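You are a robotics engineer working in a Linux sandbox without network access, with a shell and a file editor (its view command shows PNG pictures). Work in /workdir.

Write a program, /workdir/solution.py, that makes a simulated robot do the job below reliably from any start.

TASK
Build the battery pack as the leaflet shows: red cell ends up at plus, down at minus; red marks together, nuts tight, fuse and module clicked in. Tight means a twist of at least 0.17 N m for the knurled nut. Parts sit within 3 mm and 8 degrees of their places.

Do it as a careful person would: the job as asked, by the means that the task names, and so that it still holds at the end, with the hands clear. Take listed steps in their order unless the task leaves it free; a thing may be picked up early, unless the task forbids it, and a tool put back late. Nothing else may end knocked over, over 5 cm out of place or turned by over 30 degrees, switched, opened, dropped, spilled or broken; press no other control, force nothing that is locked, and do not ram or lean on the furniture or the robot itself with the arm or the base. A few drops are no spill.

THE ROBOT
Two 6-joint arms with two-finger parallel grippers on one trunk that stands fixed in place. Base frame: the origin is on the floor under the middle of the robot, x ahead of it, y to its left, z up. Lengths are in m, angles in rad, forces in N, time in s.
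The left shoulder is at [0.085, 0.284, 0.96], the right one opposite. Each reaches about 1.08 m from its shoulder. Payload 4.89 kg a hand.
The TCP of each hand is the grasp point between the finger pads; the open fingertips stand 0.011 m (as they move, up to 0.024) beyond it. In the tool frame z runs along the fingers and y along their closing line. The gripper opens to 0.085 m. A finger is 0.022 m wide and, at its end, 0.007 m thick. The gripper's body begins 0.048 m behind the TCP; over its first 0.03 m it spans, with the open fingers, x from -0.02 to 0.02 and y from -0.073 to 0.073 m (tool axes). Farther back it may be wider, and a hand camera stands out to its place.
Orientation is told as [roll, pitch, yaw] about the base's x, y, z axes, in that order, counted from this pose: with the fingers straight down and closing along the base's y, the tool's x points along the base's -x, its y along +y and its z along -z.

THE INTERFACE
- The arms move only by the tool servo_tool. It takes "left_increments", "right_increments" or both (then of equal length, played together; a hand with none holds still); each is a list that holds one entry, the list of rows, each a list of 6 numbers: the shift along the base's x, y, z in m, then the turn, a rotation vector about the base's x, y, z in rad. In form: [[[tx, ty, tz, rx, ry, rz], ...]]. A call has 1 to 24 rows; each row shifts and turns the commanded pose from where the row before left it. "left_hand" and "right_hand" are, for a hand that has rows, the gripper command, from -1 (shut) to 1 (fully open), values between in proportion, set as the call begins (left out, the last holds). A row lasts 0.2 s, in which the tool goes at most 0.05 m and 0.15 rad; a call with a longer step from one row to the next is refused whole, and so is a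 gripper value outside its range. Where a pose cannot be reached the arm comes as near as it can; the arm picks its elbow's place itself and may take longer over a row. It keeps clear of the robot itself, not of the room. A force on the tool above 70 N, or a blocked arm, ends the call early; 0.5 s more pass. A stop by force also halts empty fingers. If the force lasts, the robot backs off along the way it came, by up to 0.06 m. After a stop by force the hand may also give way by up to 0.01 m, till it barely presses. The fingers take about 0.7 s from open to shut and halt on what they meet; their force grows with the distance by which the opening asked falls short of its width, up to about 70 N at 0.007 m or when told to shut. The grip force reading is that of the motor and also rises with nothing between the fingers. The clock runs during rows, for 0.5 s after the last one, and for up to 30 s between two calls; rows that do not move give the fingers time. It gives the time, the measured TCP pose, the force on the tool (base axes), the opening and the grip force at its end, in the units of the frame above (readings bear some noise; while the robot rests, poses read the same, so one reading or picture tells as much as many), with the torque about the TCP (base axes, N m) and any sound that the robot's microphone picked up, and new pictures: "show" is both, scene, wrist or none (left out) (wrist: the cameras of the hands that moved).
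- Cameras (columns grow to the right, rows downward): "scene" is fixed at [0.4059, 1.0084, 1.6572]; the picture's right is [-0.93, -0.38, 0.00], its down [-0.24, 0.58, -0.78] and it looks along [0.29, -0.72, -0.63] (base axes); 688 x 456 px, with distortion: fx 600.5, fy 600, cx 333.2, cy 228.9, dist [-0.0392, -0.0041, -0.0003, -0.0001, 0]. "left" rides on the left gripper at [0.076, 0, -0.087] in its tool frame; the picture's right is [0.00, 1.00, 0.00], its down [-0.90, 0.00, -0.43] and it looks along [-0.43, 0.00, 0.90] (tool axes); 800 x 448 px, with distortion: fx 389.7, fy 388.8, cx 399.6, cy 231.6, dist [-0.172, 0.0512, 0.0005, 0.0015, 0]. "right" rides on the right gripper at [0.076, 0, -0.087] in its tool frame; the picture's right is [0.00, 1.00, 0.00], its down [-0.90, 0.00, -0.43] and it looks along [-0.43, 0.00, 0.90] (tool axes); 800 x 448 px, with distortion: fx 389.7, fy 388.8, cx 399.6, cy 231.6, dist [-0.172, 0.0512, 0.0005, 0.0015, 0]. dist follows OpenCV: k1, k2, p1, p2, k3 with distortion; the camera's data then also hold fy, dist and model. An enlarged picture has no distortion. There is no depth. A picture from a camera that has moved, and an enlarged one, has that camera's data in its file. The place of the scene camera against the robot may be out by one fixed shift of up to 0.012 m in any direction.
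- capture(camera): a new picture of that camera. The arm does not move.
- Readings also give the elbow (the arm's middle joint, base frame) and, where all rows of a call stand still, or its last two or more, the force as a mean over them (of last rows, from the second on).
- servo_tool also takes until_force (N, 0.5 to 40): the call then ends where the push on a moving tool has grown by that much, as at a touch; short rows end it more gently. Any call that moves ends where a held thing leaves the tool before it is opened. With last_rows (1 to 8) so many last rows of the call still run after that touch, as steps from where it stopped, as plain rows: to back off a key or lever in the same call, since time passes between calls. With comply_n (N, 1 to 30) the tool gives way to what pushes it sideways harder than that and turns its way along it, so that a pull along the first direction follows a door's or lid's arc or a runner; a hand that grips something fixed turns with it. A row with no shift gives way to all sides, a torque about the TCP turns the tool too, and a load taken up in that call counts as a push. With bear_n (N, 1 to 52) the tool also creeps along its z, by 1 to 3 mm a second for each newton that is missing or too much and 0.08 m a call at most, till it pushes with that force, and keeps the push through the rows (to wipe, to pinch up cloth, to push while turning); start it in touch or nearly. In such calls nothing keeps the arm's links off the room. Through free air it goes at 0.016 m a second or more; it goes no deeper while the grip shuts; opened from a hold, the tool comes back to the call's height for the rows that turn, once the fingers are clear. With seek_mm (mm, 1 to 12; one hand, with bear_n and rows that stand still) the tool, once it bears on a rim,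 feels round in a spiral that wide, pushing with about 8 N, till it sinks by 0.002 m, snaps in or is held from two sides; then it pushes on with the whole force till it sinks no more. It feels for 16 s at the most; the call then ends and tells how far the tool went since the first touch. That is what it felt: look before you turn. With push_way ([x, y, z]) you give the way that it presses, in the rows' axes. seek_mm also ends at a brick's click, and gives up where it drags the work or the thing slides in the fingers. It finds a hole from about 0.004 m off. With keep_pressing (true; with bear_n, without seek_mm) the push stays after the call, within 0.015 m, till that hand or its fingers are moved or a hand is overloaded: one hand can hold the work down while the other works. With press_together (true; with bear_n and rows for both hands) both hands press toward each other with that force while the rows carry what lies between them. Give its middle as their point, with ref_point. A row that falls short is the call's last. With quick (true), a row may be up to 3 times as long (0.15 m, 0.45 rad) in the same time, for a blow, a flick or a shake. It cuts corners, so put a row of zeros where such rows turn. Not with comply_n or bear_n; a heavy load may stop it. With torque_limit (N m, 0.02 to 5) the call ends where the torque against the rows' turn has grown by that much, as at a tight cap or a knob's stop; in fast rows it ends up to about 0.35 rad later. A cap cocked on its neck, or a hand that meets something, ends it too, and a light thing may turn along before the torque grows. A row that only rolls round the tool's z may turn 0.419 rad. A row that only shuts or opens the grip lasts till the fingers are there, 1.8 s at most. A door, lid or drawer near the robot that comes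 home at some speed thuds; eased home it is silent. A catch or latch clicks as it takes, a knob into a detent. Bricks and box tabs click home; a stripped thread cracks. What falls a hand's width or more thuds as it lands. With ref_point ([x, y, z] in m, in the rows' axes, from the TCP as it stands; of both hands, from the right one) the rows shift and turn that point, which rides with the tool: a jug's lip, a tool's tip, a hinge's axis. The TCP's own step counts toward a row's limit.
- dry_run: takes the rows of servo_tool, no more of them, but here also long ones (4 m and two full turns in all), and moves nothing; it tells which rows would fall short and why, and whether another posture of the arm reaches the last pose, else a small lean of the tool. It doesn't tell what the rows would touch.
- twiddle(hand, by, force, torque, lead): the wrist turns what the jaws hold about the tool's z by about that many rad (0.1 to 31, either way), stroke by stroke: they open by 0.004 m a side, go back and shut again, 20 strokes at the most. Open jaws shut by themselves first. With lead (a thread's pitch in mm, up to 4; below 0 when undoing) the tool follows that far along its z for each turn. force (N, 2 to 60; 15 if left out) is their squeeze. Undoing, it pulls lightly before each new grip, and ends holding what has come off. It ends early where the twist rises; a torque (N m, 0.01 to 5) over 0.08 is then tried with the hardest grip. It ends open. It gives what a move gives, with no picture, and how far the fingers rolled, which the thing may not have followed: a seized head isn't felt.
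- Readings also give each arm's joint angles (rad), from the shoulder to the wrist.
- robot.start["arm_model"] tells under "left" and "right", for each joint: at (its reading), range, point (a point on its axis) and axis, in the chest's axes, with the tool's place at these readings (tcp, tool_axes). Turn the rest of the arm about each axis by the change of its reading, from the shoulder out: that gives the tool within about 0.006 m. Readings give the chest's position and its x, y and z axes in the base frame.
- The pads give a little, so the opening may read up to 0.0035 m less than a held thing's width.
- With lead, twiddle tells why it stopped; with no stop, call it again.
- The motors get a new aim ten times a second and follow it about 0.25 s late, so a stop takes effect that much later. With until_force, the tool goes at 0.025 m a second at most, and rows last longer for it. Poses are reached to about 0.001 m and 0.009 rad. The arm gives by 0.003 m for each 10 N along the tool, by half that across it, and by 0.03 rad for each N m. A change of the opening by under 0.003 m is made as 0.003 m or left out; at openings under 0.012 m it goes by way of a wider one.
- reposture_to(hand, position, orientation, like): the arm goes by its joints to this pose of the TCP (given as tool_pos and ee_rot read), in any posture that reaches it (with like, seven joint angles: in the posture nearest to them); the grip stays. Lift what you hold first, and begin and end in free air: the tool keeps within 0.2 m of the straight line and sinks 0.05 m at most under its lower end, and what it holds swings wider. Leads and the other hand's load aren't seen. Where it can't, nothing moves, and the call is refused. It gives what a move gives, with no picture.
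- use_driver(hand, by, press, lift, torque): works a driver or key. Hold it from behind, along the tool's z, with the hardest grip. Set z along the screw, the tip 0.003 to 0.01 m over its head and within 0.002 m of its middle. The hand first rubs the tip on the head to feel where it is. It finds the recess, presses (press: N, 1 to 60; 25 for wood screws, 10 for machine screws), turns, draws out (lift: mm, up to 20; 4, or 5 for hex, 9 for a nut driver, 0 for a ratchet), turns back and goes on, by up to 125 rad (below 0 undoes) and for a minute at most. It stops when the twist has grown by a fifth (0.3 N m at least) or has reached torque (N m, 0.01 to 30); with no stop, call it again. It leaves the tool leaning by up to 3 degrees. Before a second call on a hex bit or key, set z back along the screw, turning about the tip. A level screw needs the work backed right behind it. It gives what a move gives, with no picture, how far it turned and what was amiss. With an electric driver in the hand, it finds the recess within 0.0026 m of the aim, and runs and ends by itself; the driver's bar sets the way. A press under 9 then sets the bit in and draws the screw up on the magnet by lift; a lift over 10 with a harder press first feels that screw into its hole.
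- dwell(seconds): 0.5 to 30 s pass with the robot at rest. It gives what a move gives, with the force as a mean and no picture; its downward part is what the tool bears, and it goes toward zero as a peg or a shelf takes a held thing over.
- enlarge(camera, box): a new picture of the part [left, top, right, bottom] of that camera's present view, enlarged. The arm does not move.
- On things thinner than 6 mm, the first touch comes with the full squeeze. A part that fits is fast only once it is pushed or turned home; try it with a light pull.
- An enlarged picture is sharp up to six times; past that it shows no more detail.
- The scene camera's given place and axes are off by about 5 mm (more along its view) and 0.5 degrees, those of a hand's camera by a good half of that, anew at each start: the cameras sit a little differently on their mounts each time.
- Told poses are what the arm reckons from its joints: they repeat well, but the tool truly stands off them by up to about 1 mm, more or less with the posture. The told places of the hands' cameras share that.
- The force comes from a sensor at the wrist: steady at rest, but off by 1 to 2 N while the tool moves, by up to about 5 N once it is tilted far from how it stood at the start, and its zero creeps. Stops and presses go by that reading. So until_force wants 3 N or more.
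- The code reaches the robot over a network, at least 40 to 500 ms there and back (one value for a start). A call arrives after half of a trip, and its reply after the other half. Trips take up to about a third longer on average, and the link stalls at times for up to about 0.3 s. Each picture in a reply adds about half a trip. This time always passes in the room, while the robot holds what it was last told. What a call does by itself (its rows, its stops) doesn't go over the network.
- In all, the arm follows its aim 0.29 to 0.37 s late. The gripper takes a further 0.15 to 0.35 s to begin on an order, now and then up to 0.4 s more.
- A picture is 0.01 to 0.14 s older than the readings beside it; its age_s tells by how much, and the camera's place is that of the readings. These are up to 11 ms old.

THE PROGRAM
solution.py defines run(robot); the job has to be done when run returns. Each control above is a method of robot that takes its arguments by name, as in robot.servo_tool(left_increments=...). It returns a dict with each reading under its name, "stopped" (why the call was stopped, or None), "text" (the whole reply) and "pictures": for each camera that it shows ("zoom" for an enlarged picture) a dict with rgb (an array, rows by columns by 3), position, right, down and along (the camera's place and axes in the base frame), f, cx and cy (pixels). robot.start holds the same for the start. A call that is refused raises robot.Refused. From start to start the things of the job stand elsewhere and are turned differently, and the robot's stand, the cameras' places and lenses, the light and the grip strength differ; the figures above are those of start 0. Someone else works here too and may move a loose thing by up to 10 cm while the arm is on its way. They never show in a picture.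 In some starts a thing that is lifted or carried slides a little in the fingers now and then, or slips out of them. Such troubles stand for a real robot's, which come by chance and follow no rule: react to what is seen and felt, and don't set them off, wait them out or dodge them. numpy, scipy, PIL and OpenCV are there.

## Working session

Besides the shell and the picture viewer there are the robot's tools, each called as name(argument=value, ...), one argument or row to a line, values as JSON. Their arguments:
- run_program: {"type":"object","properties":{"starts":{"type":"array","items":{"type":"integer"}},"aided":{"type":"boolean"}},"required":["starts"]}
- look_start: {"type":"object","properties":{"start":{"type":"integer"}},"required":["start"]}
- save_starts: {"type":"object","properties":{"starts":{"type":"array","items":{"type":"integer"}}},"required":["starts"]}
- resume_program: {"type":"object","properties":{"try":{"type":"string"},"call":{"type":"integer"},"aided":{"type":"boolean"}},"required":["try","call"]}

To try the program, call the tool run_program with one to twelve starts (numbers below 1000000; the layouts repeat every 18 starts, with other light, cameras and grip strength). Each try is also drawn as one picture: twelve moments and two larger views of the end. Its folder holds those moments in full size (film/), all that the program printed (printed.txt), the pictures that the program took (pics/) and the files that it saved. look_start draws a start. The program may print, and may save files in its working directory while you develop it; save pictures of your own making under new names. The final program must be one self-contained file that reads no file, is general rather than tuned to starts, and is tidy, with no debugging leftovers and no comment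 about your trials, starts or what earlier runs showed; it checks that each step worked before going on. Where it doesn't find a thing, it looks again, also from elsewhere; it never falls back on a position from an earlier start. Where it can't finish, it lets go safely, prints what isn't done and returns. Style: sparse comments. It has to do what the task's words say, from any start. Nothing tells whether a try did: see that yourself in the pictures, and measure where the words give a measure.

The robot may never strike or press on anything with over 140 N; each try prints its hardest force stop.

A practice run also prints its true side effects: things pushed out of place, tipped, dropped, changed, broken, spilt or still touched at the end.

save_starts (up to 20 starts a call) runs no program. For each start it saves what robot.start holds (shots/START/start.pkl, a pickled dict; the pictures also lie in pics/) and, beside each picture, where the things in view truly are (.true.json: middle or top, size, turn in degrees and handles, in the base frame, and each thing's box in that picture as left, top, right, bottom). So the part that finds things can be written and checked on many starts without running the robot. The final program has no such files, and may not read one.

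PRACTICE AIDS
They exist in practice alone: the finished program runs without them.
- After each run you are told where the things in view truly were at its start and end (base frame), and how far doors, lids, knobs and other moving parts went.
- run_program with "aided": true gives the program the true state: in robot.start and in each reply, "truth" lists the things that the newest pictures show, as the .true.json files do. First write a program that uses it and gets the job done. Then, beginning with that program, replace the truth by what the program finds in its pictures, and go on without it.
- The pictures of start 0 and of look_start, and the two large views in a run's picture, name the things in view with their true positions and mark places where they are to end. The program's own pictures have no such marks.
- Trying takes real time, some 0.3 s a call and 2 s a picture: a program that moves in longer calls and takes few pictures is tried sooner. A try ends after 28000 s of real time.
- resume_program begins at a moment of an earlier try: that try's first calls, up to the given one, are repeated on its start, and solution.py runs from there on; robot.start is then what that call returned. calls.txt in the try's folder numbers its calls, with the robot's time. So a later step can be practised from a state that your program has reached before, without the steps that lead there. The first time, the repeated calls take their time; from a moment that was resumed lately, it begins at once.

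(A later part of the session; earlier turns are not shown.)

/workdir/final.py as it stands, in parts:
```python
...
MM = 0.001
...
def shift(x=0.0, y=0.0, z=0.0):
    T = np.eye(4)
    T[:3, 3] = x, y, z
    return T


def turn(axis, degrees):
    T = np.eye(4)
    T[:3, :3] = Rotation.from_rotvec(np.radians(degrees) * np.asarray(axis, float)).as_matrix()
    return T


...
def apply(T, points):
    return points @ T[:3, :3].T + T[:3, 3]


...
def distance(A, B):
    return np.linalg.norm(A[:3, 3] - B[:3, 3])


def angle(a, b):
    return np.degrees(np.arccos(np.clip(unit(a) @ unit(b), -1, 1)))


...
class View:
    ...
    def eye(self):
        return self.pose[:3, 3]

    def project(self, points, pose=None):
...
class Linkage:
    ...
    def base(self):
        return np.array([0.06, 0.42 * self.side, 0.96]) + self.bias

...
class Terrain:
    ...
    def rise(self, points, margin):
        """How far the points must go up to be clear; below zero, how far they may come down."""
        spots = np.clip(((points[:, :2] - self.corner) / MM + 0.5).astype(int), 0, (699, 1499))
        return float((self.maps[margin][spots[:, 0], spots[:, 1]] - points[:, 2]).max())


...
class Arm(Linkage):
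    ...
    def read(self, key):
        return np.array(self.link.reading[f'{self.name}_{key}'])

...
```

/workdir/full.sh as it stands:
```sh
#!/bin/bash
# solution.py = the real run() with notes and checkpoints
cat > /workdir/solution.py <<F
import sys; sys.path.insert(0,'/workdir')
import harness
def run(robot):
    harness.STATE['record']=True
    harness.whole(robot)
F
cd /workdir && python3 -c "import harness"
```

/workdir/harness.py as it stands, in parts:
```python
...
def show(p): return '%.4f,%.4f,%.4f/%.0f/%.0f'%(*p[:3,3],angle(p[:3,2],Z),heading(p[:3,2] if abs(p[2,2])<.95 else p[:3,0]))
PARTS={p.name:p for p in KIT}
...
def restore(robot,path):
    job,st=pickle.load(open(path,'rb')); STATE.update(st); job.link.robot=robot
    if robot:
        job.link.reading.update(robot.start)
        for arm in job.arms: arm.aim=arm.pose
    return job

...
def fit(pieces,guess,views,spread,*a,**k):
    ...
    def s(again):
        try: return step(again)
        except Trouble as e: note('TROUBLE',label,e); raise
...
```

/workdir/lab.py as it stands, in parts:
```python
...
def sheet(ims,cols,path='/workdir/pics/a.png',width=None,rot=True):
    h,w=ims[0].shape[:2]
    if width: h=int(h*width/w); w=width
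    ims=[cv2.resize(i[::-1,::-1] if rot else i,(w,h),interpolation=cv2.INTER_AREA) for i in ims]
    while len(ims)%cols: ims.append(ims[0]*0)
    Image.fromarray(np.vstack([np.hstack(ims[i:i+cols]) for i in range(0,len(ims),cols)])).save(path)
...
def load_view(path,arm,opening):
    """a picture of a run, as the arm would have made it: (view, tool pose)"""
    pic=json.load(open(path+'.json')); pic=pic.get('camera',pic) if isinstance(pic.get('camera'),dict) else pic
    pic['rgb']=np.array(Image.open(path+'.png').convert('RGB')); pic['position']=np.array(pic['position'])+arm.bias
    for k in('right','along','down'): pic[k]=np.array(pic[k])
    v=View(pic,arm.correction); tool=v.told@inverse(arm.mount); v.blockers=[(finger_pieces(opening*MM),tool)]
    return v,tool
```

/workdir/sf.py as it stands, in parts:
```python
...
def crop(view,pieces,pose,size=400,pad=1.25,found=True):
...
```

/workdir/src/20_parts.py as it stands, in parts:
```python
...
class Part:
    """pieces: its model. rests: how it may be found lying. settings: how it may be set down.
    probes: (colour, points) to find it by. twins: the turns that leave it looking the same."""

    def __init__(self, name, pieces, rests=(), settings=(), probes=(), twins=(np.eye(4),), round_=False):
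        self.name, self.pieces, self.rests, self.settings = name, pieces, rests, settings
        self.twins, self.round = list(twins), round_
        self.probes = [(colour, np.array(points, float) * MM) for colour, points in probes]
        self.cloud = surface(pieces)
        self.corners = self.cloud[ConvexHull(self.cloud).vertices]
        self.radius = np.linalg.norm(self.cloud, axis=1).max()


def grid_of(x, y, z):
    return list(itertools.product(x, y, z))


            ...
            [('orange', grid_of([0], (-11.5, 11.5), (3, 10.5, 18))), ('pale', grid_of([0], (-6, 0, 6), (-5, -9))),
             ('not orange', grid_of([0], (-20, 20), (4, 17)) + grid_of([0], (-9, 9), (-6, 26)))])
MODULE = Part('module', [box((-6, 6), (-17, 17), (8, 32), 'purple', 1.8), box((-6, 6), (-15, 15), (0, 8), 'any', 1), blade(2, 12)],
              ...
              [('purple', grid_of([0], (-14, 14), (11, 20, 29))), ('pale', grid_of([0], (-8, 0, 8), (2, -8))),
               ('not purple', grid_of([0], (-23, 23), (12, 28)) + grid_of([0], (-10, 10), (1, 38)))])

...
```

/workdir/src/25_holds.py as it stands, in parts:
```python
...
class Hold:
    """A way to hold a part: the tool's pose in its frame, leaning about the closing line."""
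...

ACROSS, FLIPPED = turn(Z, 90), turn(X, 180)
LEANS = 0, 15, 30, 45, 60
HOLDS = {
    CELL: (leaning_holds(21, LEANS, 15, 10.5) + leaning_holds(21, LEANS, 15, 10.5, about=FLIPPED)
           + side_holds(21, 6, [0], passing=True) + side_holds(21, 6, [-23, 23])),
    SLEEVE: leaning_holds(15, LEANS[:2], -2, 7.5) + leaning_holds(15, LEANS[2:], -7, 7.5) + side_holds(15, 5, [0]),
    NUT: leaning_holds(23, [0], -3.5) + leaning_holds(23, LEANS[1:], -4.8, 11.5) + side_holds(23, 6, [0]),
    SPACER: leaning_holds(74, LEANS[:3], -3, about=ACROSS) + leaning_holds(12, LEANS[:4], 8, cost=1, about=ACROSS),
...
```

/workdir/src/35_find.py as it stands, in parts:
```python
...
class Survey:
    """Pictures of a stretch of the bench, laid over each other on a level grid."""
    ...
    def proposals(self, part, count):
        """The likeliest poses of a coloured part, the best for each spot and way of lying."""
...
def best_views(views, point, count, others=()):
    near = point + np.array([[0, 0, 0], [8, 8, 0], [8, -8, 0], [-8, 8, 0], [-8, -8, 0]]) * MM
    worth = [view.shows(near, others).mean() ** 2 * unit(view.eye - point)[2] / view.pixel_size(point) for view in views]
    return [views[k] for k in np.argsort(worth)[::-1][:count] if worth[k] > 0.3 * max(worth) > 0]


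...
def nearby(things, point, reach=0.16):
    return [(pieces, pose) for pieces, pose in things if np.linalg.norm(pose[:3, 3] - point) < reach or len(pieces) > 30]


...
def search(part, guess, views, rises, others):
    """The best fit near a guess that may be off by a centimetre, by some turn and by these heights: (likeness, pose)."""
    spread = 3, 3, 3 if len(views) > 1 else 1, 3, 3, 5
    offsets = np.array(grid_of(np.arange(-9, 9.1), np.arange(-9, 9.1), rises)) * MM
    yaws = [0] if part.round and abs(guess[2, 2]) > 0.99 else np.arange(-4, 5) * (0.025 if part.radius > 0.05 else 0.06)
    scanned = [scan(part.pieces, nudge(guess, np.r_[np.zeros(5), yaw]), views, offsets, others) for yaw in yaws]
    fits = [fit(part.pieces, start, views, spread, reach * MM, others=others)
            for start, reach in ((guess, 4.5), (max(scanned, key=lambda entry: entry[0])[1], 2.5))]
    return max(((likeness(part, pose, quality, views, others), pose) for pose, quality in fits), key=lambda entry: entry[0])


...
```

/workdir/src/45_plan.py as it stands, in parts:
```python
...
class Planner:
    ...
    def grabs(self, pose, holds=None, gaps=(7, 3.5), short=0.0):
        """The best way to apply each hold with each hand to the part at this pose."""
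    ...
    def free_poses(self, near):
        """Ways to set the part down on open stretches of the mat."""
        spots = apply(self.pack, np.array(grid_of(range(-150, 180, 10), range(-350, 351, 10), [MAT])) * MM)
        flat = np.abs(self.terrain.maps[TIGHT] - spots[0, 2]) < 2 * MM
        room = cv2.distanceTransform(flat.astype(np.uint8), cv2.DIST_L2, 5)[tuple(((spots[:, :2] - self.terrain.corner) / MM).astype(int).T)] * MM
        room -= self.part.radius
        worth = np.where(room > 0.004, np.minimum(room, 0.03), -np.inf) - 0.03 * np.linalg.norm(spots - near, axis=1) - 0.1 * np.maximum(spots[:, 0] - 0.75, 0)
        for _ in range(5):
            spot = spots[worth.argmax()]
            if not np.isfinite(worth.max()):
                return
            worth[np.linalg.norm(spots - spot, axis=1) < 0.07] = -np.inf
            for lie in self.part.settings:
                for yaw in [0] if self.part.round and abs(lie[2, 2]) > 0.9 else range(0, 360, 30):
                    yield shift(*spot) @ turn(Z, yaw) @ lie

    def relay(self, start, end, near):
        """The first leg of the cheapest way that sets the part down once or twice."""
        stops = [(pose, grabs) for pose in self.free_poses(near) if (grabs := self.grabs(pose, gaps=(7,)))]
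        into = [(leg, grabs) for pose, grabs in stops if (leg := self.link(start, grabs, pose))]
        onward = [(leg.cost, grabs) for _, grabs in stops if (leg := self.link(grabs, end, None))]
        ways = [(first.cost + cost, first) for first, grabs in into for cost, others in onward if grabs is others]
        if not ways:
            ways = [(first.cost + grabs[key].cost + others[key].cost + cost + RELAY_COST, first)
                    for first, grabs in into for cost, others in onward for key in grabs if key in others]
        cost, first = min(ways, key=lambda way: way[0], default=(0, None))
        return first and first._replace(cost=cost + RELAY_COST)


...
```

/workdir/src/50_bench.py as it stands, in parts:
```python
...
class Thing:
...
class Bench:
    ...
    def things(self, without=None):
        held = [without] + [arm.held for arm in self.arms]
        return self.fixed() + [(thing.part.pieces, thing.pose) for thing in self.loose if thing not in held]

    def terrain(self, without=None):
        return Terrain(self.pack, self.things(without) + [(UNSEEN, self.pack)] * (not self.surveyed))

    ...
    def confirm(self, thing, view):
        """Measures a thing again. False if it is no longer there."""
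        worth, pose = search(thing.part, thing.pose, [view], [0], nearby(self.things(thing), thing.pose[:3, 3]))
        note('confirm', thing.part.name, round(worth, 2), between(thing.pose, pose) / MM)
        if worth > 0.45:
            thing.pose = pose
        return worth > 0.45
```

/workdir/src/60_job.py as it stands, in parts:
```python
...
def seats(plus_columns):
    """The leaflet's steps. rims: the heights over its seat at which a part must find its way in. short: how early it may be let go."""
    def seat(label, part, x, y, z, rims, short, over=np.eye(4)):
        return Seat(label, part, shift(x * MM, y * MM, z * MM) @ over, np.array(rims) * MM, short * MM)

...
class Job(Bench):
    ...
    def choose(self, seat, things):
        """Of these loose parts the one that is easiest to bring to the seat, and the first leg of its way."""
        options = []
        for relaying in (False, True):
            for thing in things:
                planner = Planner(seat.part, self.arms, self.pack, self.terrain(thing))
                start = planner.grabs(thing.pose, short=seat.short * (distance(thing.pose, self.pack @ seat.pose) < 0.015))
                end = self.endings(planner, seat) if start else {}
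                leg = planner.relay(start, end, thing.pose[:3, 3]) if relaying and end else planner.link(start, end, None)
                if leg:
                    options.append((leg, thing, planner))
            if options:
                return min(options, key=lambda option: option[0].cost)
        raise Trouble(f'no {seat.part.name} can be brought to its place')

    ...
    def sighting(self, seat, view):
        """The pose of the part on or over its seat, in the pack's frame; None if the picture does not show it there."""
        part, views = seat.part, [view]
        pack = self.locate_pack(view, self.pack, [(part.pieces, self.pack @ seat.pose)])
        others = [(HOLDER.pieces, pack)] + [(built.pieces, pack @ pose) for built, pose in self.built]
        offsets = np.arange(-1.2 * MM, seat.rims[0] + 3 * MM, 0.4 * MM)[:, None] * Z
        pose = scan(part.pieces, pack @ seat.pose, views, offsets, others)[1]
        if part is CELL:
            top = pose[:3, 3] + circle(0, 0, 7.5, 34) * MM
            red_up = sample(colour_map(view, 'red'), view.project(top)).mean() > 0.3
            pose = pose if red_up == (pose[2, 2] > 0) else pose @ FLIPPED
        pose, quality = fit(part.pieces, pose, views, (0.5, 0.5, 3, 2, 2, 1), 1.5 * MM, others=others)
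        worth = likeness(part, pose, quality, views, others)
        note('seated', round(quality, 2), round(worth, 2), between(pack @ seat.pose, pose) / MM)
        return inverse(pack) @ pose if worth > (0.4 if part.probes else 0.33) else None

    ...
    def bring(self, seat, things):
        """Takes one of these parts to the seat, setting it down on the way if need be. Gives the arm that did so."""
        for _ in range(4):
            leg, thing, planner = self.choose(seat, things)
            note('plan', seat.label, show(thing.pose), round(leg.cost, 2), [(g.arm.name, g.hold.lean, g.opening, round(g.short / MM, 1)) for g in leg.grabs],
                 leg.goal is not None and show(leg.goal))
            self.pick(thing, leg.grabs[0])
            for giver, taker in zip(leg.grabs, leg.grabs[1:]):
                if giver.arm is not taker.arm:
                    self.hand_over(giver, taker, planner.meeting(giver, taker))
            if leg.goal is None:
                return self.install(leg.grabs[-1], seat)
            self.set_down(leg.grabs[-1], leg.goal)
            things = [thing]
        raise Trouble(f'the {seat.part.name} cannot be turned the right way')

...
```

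```bash
cd /workdir; cat > t24.py <<'E'
from lab import *
import sf
job=restore(None,'runs/021_start16/ck513.pkl')
th=job.loose[0]; ims=[]
for n in (658,660,662,664):
    v,tool=load_view(f'runs/021_start16/pics/{n}_left',job.arms[0],85)
    c=v.project(th.pose[:3,3]); k=4; M=np.array([[k,0,200-k*c[0]],[0,k,200-k*c[1]]]); im=cv2.warpAffine(v.rgb,M,(400,400),flags=cv2.INTER_CUBIC); ims.append(im.copy())
    for pieces,pose in [(th.part.pieces,th.pose),(FITTINGS.pieces,job.pack)]:
        for p in pieces:
            px=v.project(apply(pose,p.points))@M[:,:2].T+M[:,2]
            if np.abs(px).max()<2000: cv2.polylines(im,[cv2.convexHull(px.astype(np.int32))],True,(0,255,255))
    ims.append(im)
sheet(ims,4)
E
python3 t24.py
```

```text
(no output)
```

View /workdir/pics/a.png

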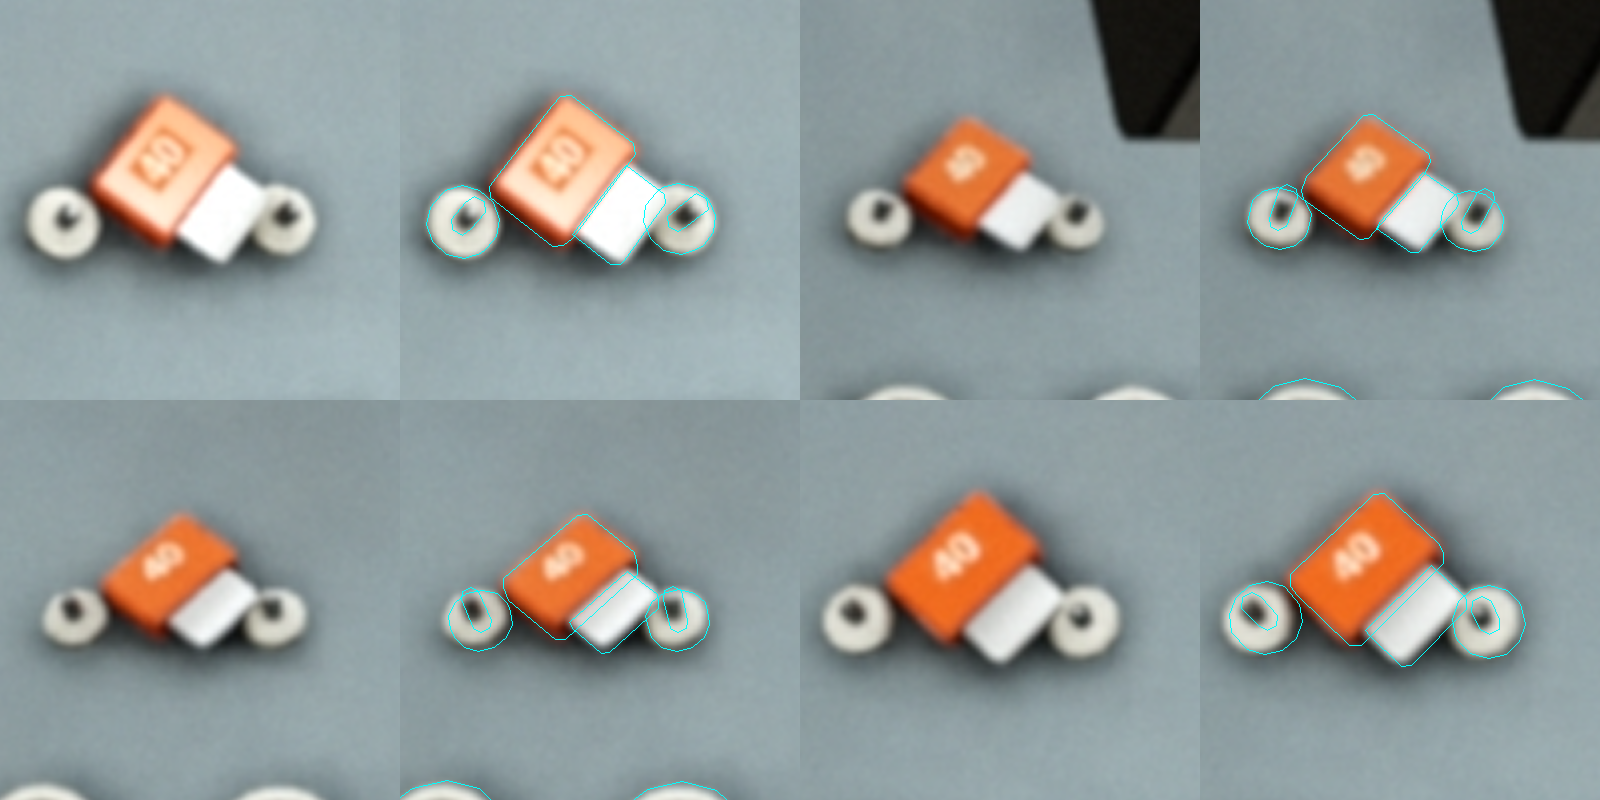

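```bash
cd /workdir; cat > t25.py <<'E'
from lab import *
rng=np.random.default_rng(1)
job=restore(None,'runs/021_start16/ck513.pkl')
names=sys.argv[1].split(','); N=int(sys.argv[2])
full=seats(job.plus_columns)
for H in ((.88,.07),(.78,-.13)):
  job.pack=shift(*H,.778)
  for name in names:
    part=PARTS[name]; k=[i for i,s in enumerate(full) if s.part is part][-1]; seat=full[k]
    job.built=[(s.part,s.pose) for s in full[:k]]; job.loose=[]; base=job.terrain(); bad=[]; n=0; relays=0; t=time.time(); worst=0
    while n<N:
        lie=part.rests[rng.integers(min(len(part.rests),2))] if name!='guard' else part.rests[1]
        pose=job.pack@shift(rng.uniform(-.17,.1),rng.uniform(-.36,.36),MAT*MM)@turn(Z,rng.uniform(0,360))@lie
        if base.rise(apply(pose,part.cloud),TIGHT)>1*MM: continue
        n+=1; th=Thing(part,pose); job.loose=[th]; t1=time.time()
        try: leg,_,_=job.choose(seat,[th]); relays+=leg.goal is not None
        except Trouble: bad.append(show(pose))
        worst=max(worst,time.time()-t1)
    print(H,name,'fail',len(bad),'relay',relays,'of',N,round(time.time()-t),'s worst',round(worst,1),bad[:6],flush=True)
E
python3 t25.py fuse,module 60
```

```text
(0.88, 0.07) fuse fail 23 relay 12 of 60 13 s worst 0.9 ['0.8482,0.3943,0.7550/90/52', '0.9696,0.2318,0.7550/90/-165', '0.8701,-0.1027,0.7550/90/-58', '0.7166,0.1949,0.7550/90/-29', '0.7544,-0.0199,0.7550/90/114', '0.9058,0.1808,0.7550/90/155']
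(0.88, 0.07) module fail 20 relay 18 of 60 15 s worst 0.7 ['0.8255,-0.2018,0.7560/90/-12', '0.9651,0.2950,0.7560/90/-7', '0.9766,0.0023,0.7560/90/108', '0.8183,-0.0373,0.7560/90/-9', '0.7804,-0.0082,0.7560/90/-168', '0.9144,-0.0650,0.7560/90/130']
(0.78, -0.13) fuse fail 9 relay 19 of 60 18 s worst 0.9 ['0.8181,-0.4115,0.7550/90/-19', '0.8148,0.0181,0.7550/90/-41', '0.6714,0.2197,0.7550/90/-34', '0.6704,-0.4076,0.7550/90/-156', '0.8491,-0.0176,0.7550/90/-30', '0.6210,-0.1433,0.7550/90/67']
(0.78, -0.13) module fail 19 relay 11 of 60 13 s worst 1.2 ['0.6646,-0.4238,0.7560/90/50', '0.7594,0.0015,0.7560/90/-77', '0.6990,-0.1148,0.7560/90/-77', '0.7011,-0.1749,0.7560/90/107', '0.6966,-0.1573,0.7560/90/127', '0.8695,0.0049,0.7560/90/-33']
```

```bash
cd /workdir; (python3 t25.py cell,guard 30 > /tmp/a.txt &  python3 t25.py sleeve,nut 40 > /tmp/b.txt; wait); cat /tmp/a.txt /tmp/b.txt | cut -c1-260
```

```text
(0.88, 0.07) cell fail 2 relay 1 of 30 8 s worst 2.5 ['0.7942,0.0148,0.7605/90/-62', '0.9719,0.0816,0.7605/90/42']
(0.88, 0.07) guard fail 2 relay 0 of 30 3 s worst 0.1 ['0.8491,-0.0713,0.7515/90/63', '0.9595,0.1884,0.7515/90/58']
(0.78, -0.13) cell fail 1 relay 1 of 30 10 s worst 3.2 ['0.6954,0.2186,0.7605/90/-173']
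(0.78, -0.13) guard fail 1 relay 0 of 30 3 s worst 0.1 ['0.8495,-0.0110,0.7515/90/54']
(0.88, 0.07) sleeve fail 8 relay 1 of 40 9 s worst 1.7 ['0.9719,0.0816,0.7575/90/42', '0.8945,0.2767,0.7575/90/69', '0.9266,-0.1522,0.7575/90/29', '0.8402,0.3542,0.7575/90/152', '0.7763,0.2633,0.7575/90/76', '0.7269,0.3044,0.7575/90/59']
(0.88, 0.07) nut fail 6 relay 26 of 40 43 s worst 2.3 ['0.8788,0.2094,0.7615/90/-172', '0.7871,0.2487,0.7615/90/159', '0.9544,-0.2779,0.7615/90/109', '0.9700,0.0988,0.7615/90/-81', '0.9564,0.0809,0.7615/90/109', '0.7240,0.3059,0.7615/90/-67']
(0.78, -0.13) sleeve fail 5 relay 1 of 40 8 s worst 1.6 ['0.7142,-0.0480,0.7575/90/90', '0.8508,-0.1881,0.7575/90/95', '0.6678,-0.3636,0.7575/90/26', '0.8451,-0.2137,0.7575/90/-179', '0.8226,-0.2310,0.7575/90/-165']
(0.78, -0.13) nut fail 2 relay 28 of 40 43 s worst 1.7 ['0.8429,-0.2087,0.7615/90/-104', '0.8311,-0.3506,0.7615/90/-31']
```

```bash
cd /workdir; python3 - <<'E'
p='src/25_holds.py'; s=open(p).read()
s=s.replace('''ACROSS, FLIPPED = turn(Z, 90), turn(X, 180)
''','''def spare_holds(width, depths, middle, offsets, about=np.eye(4), leans=(90, 65, 115, 45, 135)):
    """Shallow, slanting or off-centre holds on a lying part: good enough to get it out of a tight spot."""
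    holds = []
    for lean, (rank, x), offset, over in itertools.product(leans, enumerate(depths), offsets, (False, True)):
        cos = np.cos(np.radians(lean))
        cost = 6 + 3 * rank + abs(offset) / 3 + 2 * abs(cos) - (lean / 60) ** 2
        holds += [Hold(width, lean, x - 11 * abs(cos), middle + offset - 12 * cos, cost, over, about)] if not rank or lean == 90 else []
    return holds


def endways(middle):
    return shift(z=middle * MM) @ turn(X, 90)


ACROSS, FLIPPED = turn(Z, 90), turn(X, 180)
''')
s=s.rstrip('\n')+'''
SPARE_HOLDS = {
    CELL: spare_holds(21, (7, 3), 0, (0, -15, 15, -30, 30)) + spare_holds(70, (7, 3), 0, [0], endways(0), [90]),
    SLEEVE: (spare_holds(15, (6, 3), 0, (0, 7, 14)) + spare_holds(26, (6, 2), 0, (0, -7, 7), endways(0), [90])
             + [Hold(15, 0, x, z, 6 + abs(x) / 3) for x in (0, -6, 6) for z in (-2, 4)]),
    NUT: (spare_holds(23, (8, 3), 0, (0, 6, 10)) + spare_holds(12, (6, -3), 0, (0, -8, 8), endways(0), [90])
          + [Hold(23, 0, x, z, 6 + abs(x) / 3 + z) for x in (0, -6, 6) for z in (-3.5, 0)]),
    SPACER: [],
    GUARD: [hold for hold in spare_holds(70, [0.5], 0, (0, -20, 20, -40, 40), turn(X, 90))],
    PLATE: [],
    FUSE: spare_holds(29, (3.7, 0.2), 10.5, (0, -6, 6, -12, 12)) + spare_holds(33, [3.7], 0, (0, -6, 6, -12, 12), endways(4.5)),
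    MODULE: spare_holds(34, (4.7, 0.5), 20, (0, -7, 7, -14, 14)) + spare_holds(44, [4.7], 0, (0, -7, 7, -14, 14), endways(10)),
}
'''
s=s.replace("[hold for hold in spare_holds(70, [0.5], 0, (0, -20, 20, -40, 40), turn(X, 90))]","spare_holds(70, [0.5], 0, (0, -20, 20, -40, 40), endways(0))")
open(p,'w').write(s)
p='src/45_plan.py'; s=open(p).read()
s=s.replace("""        stops = [(pose, grabs) for pose in self.free_poses(near) if (grabs := self.grabs(pose, gaps=(7,)))]
""","""        holds = dict.fromkeys(HOLDS[self.part] + [grab.hold for grab in sorted(start.values(), key=lambda grab: grab.cost)[:6]])
        stops = [(pose, grabs) for pose in self.free_poses(near) if (grabs := self.grabs(pose, holds, (7,)))]
""")
open(p,'w').write(s)
p='src/60_job.py'; s=open(p).read()
s=s.replace("""        for relaying in (False, True):
""","""        for relaying, spare in ((False, False), (True, False), (True, True)):
""")
s=s.replace("""                start = planner.grabs(thing.pose, short=seat.short * (distance(thing.pose, self.pack @ seat.pose) < 0.015))
""","""                short = seat.short * (distance(thing.pose, self.pack @ seat.pose) < 0.015)
                start = planner.grabs(thing.pose, HOLDS[seat.part] + SPARE_HOLDS[seat.part] * spare, (7, 3.5, 2)[:2 + spare], short)
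""")
s=s.replace("""        for _ in range(4):
            leg, thing, planner = self.choose""","""        for _ in range(5):
            leg, thing, planner = self.choose""")
open(p,'w').write(s)
E
(python3 t25.py fuse,module,guard 60 > /tmp/a.txt &  python3 t25.py sleeve,nut,cell 40 > /tmp/b.txt; wait); cat /tmp/a.txt /tmp/b.txt | cut -c1-260
```

```text
(0.88, 0.07) fuse fail 4 relay 31 of 60 44 s worst 2.2 ['0.9442,0.1651,0.7550/90/-68', '0.9705,-0.0008,0.7550/90/106', '0.9602,0.1581,0.7550/90/42', '0.9710,0.0398,0.7550/90/-59']
(0.88, 0.07) module fail 2 relay 36 of 60 40 s worst 1.7 ['0.9766,0.0023,0.7560/90/108', '0.9620,0.0311,0.7560/90/-97']
(0.88, 0.07) guard fail 2 relay 8 of 60 25 s worst 4.0 ['0.9765,0.1385,0.7515/90/-152', '0.9753,0.0089,0.7515/90/-2']
(0.78, -0.13) fuse fail 1 relay 28 of 60 39 s worst 2.6 ['0.8589,-0.0918,0.7550/90/-111']
(0.78, -0.13) module fail 1 relay 31 of 60 31 s worst 1.6 ['0.8769,-0.0924,0.7560/90/-155']
(0.78, -0.13) guard fail 0 relay 2 of 60 9 s worst 2.2 []
(0.88, 0.07) sleeve fail 1 relay 8 of 40 31 s worst 3.4 ['0.9719,0.0816,0.7575/90/42']
(0.88, 0.07) nut fail 1 relay 31 of 40 56 s worst 3.2 ['0.9564,0.0809,0.7615/90/109']
(0.88, 0.07) cell fail 1 relay 1 of 40 13 s worst 5.3 ['0.9766,0.0023,0.7605/90/108']
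(0.78, -0.13) sleeve fail 0 relay 2 of 40 17 s worst 3.7 []
(0.78, -0.13) nut fail 1 relay 24 of 40 50 s worst 3.2 ['0.6917,0.0514,0.7560/0/58']
(0.78, -0.13) cell fail 0 relay 3 of 40 17 s worst 3.1 []
```

```bash
cd /workdir; grep -h "survey" runs/020_start4/printed.txt | grep -o "(fuse[^)]*)"; cat tsurvey.py; sed -n 31,53p runs/020_start4/calls.txt | cut -c1-60 | tr '\n' ';' ; ls runs/020_start4/pics | sed -n 1,70p | grep png | tr '\n' ' '; cat mkdata.py
```

```text
(fuse 0.6053,-0.0127,0.7539/90/13)
(fuse 0.6052,-0.0134,0.7537/90/15)
(fuse 0.6254,-0.0081,0.7537/90/-165)
"""offline survey test on data/s*.pkl"""
from lab import *
import harness
NAMES={'battery cell':CELL,'nylon sleeve':SLEEVE,'knurled nut':NUT,'cell spacer':SPACER,'contact plate':PLATE,'side guard':GUARD}
class B(Bench):
    def __init__(s,pack): s.pack=pack; s.arms=[]; s.loose=[]; s.built=[]
    def close_ups(s,*a): return []
log=[]
harness.note=lambda *a: log.append(a) if a[0]=='spot' else None
_rec=harness.recognise
def rec(part,*a):
    r=_rec(part,*a); W[part.name]=min([w for w,_ in r],default=0); return r
harness.recognise=rec
for s in sys.argv[1:]:
    views,pack,truth=pickle.load(open(f'data/s{s}.pkl','rb')); b=B(pack); t=time.time(); W={}; log.clear()
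    b.find_coloured(views); t1=time.time(); b.find_plain(views)
    def err(th):
        c=[np.array(t['centre']) for t in truth if NAMES.get(t['name']) is th.part]
        return min((np.linalg.norm((x-th.pose[:3,3])[:2]) for x in c),default=0)*1000
    print(s,'missing',[p.name for p in KIT for _ in range(b.missing(p))],'worst',{k:round(float(w),2) for k,w in W.items()},'off',[(th.part.name,round(err(th))) for th in b.loose if err(th)>3],
          'spots',' '.join(f'{a[1][0]}{a[2]:.2f}/{a[3].split("/")[1]}' for a in log),f'{t1-t:.0f}+{time.time()-t1:.0f}s',flush=True)
31 62.9 s servo_tool;32 65.3 s servo_tool;33 65.4 s capture;34 67.0 s servo_tool;35 67.1 s capture;36 69.1 s servo_tool;37 69.2 s capture;38 70.8 s servo_tool;39 70.9 s capture;40 72.9 s servo_tool;41 73.1 s capture;42 74.7 s servo_tool;43 74.8 s capture;44 78.2 s servo_tool;45 81.6 s servo_tool;46 81.7 s capture;47 83.3 s servo_tool;48 83.4 s capture;49 85.5 s servo_tool;50 85.6 s capture;51 87.2 s servo_tool;52 87.3 s capture;53 107.7 s servo_tool;000_left.png 000_right.png 000_scene.png 004_left.png 006_left.png 009_left.png 011_left.png 014_left.png 016_left.png 020_left.png 024_right.png 027_right.png 029_right.png 032_right.png 034_right.png 038_right.png 042_left.png 044_left.png 047_left.png 049_left.png 051_left.png 054_left.png 058_right.png 060_right.png 062_right.png 065_right.png 068_left.png 077_right.png 087_left.png 097_left.png 102_left.png 109_left.png 111_left.png 120_right.png 130_left.png from lab import *
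def T(pr): 
    M=np.eye(4); M[:3,3]=pr[0]; M[:3,:3]=pr[1]; return M
FING=finger_pieces(0.085)
def truth(s):
    out=[]
    for f in glob.glob(f'shots/{s%18}/pics/*.true.json'):
        d=json.load(open(f)); out+=d if isinstance(d,list) else d['things']
    return out
for s in ():
    o=pickle.load(open(f'runs/006_start{s}/out.pkl','rb')); corr={}; packs={}
    for h in HANDS:
        vs=[View(p,blockers=[(FING,T(pr))]) for hh,p,pr in o['cal'] if hh==h]
        corr[h],packs[h],q=calibrate(vs,shift(*o['H']),0.085)
    bias={h:packs['left'][:3,3]-packs[h][:3,3] for h in HANDS}
    views=[View(dict(p,position=np.array(p['position'])+bias[h]),corr[h],[(FING,shift(*bias[h])@T(pr))]) for h,p,pr in o['survey']]
    pickle.dump((views,packs['left'],o['truth']),open(f'data/s{s}.pkl','wb'))
for s,run in ((9,'015_start9'),(4,'015_start4')):
    ck=sorted(glob.glob(f'runs/{run}/ck*.pkl'),key=lambda f:int(f.split('ck')[-1][:-4]))[0]
    job=restore(None,ck); fs=[]
    for f in sorted(glob.glob(f'runs/{run}/pics/*.png')):
        if 'zoom' in f: break
        fs.append(f)
    fs=fs[:-2] if s==4 else fs
    views=[load_view(f[:-4],job.arms['right' in f],85)[0] for f in fs[-10:]]
    pickle.dump((views,job.pack,truth(s)),open(f'data/s{s}.pkl','wb'))
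```

```bash
cd /workdir; cat > t24.py <<'E'
from lab import *
import sf
job=restore(None,'runs/020_start4/ck30.pkl')
fs=[f for f in sorted(glob.glob('runs/020_start4/pics/*.png')) if 42<=int(os.path.basename(f).split('_')[0])<=65]
views=[load_view(f[:-4],job.arms['right' in f],85)[0] for f in fs]
sv=Survey.over(views,job.pack,*AREA); ims=[]
for sc,g in sv.proposals(FUSE,4):
    others=nearby(job.things(),g[:3,3]); vs=best_views(views,g[:3,3],3,others)
    for gg in (g,g@shift(z=.021)@FLIPPED):
        w,p=search(FUSE,gg,vs,(-10,-5,0,5,10),others); print(round(sc,2),show(gg),round(w,2),show(p))
        if len(ims)<6: ims+=[sf.crop(v,FUSE.pieces,p,400,2) for v in vs]
sheet(ims,3)
E
python3 t24.py
```

```text
0.95 0.6034,-0.0139,0.7541/90/12 0.83 0.6053,-0.0127,0.7539/90/13
0.95 0.6239,-0.0095,0.7541/90/-168 0.95 0.6258,-0.0079,0.7541/90/-167
0.94 0.6254,-0.0078,0.7541/90/-168 0.95 0.6257,-0.0079,0.7541/90/-167
0.94 0.6048,-0.0121,0.7541/90/12 0.83 0.6052,-0.0125,0.7541/90/12
0.63 0.6839,-0.1916,0.7541/90/12 0.43 0.6829,-0.1892,0.7642/90/2
0.63 0.7045,-0.1872,0.7541/90/-168 0.49 0.7044,-0.1896,0.7591/90/-179
0.61 0.6173,0.0162,0.7541/90/-144 0.27 0.6171,0.0157,0.7541/90/-144
0.61 0.6003,0.0038,0.7541/90/36 0.36 0.6027,-0.0051,0.7642/90/22
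```

View /workdir/pics/a.png

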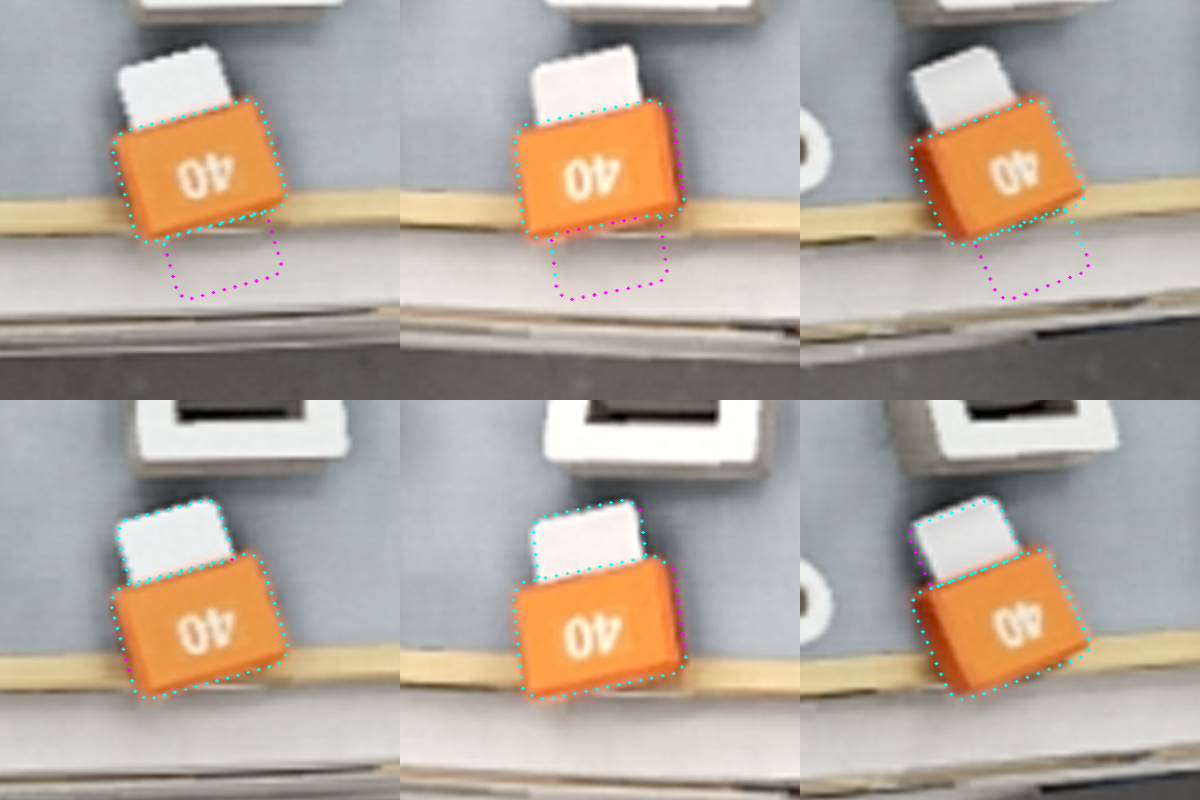

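```bash
cd /workdir; python3 - <<'E'
p='src/20_parts.py'; s=open(p).read()
s=s.replace('''    probes: (colour, points) to find it by. twins: the turns that leave it looking the same."""

    def __init__(self, name, pieces, rests=(), settings=(), probes=(), twins=(np.eye(4),), round_=False):
        self.name, self.pieces, self.rests, self.settings = name, pieces, rests, settings
        self.twins, self.round = list(twins), round_
''','''    probes: (colour, points) to find it by. twins: the turns that leave it the same; lookalikes: those that nearly do."""

    def __init__(self, name, pieces, rests=(), settings=(), probes=(), twins=(np.eye(4),), round_=False, lookalikes=()):
        self.name, self.pieces, self.rests, self.settings = name, pieces, rests, settings
        self.twins, self.round, self.lookalikes = list(twins), round_, lookalikes
''')
s=s.replace("""grid_of([0], (-9, 9), (-6, 26)))])""","""grid_of([0], (-9, 9), (-6, 26)))],
            lookalikes=[shift(z=21 * MM) @ turn(X, 180)])""")
s=s.replace("""grid_of([0], (-10, 10), (1, 38)))])""","""grid_of([0], (-10, 10), (1, 38)))],
              lookalikes=[shift(z=40 * MM) @ turn(X, 180)])""")
open(p,'w').write(s)
p='src/35_find.py'; s=open(p).read()
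s=s.replace("""            for start, reach in ((guess, 4.5), (max(scanned, key=lambda entry: entry[0])[1], 2.5))]
""","""            for start, reach in ((guess, 4.5), (max(scanned, key=lambda entry: entry[0])[1], 2.5))]
    fits += [fit(part.pieces, pose @ other, views, spread, 2 * MM, others=others) for pose, _ in fits for other in part.lookalikes]
""")
open(p,'w').write(s)
p='src/50_bench.py'; s=open(p).read()
s=s.replace("""        if worth > 0.45:
            thing.pose = pose
        return worth > 0.45""","""        there = worth > 0.45 and angle(pose[:3, 2], thing.pose[:3, 2]) < 30
        if there:
            thing.pose = pose
        return there""")
open(p,'w').write(s)
p='src/60_job.py'; s=open(p).read()
s=s.replace("if worth > (0.4 if part.probes else 0.33) else None","if worth > (0.35 if part.probes else 0.25) else None")
open(p,'w').write(s)
E
python3 t24.py | head -2; python3 tsurvey.py 0 2 4 5 16 | cut -c1-250; python3 build.py; ./full.sh
```

```text
0.95 0.6034,-0.0139,0.7541/90/12 0.96 0.6258,-0.0079,0.7540/90/-167
0.95 0.6239,-0.0095,0.7541/90/-168 0.95 0.6258,-0.0079,0.7541/90/-167
0 missing ['nut'] worst {'plate': 0.95, 'spacer': 0.83, 'guard': 0.76, 'cell': 0.74, 'fuse': 0.91, 'module': 0.87} off [] spots s0.65/0 s0.68/1 n0.79/2 n0.57/43 n0.47/90 s0.53/89 n0.43/89 s0.44/90 s0.37/90 s0.45/89 7+6s
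2 missing [] worst {'plate': 0.94, 'spacer': 0.87, 'guard': 0.77, 'cell': 0.73, 'fuse': 0.91, 'module': 0.91} off [] spots s0.65/0 n0.78/1 s0.59/1 n0.75/1 7+3s
4 missing [] worst {'plate': 0.91, 'spacer': 0.7, 'guard': 0.79, 'cell': 0.69, 'fuse': 0.96, 'module': 0.88} off [] spots s0.71/0 s0.72/1 n0.78/2 n0.75/2 7+3s
5 missing ['nut'] worst {'plate': 0.92, 'spacer': 0.82, 'guard': 0.73, 'cell': 0.72, 'fuse': 0.81, 'module': 0.89} off [] spots n0.77/4 s0.61/1 s0.57/0 n0.66/45 n0.47/87 s0.45/90 s0.45/90 s0.44/90 s0.44/90 n0.27/90 7+6s
16 missing ['nut'] worst {'plate': 0.97, 'spacer': 0.78, 'guard': 0.79, 'cell': 0.74, 'fuse': 0.71, 'module': 0.82} off [] spots s0.65/1 n0.72/1 s0.70/0 n0.61/24 n0.55/87 s0.49/90 s0.36/90 n0.38/90 s0.47/90 s0.48/90 8+6s
undefined: set()
never used: {'row', 'heading'}
unused in proposals {'row'}
1853 lines; longest 159
```

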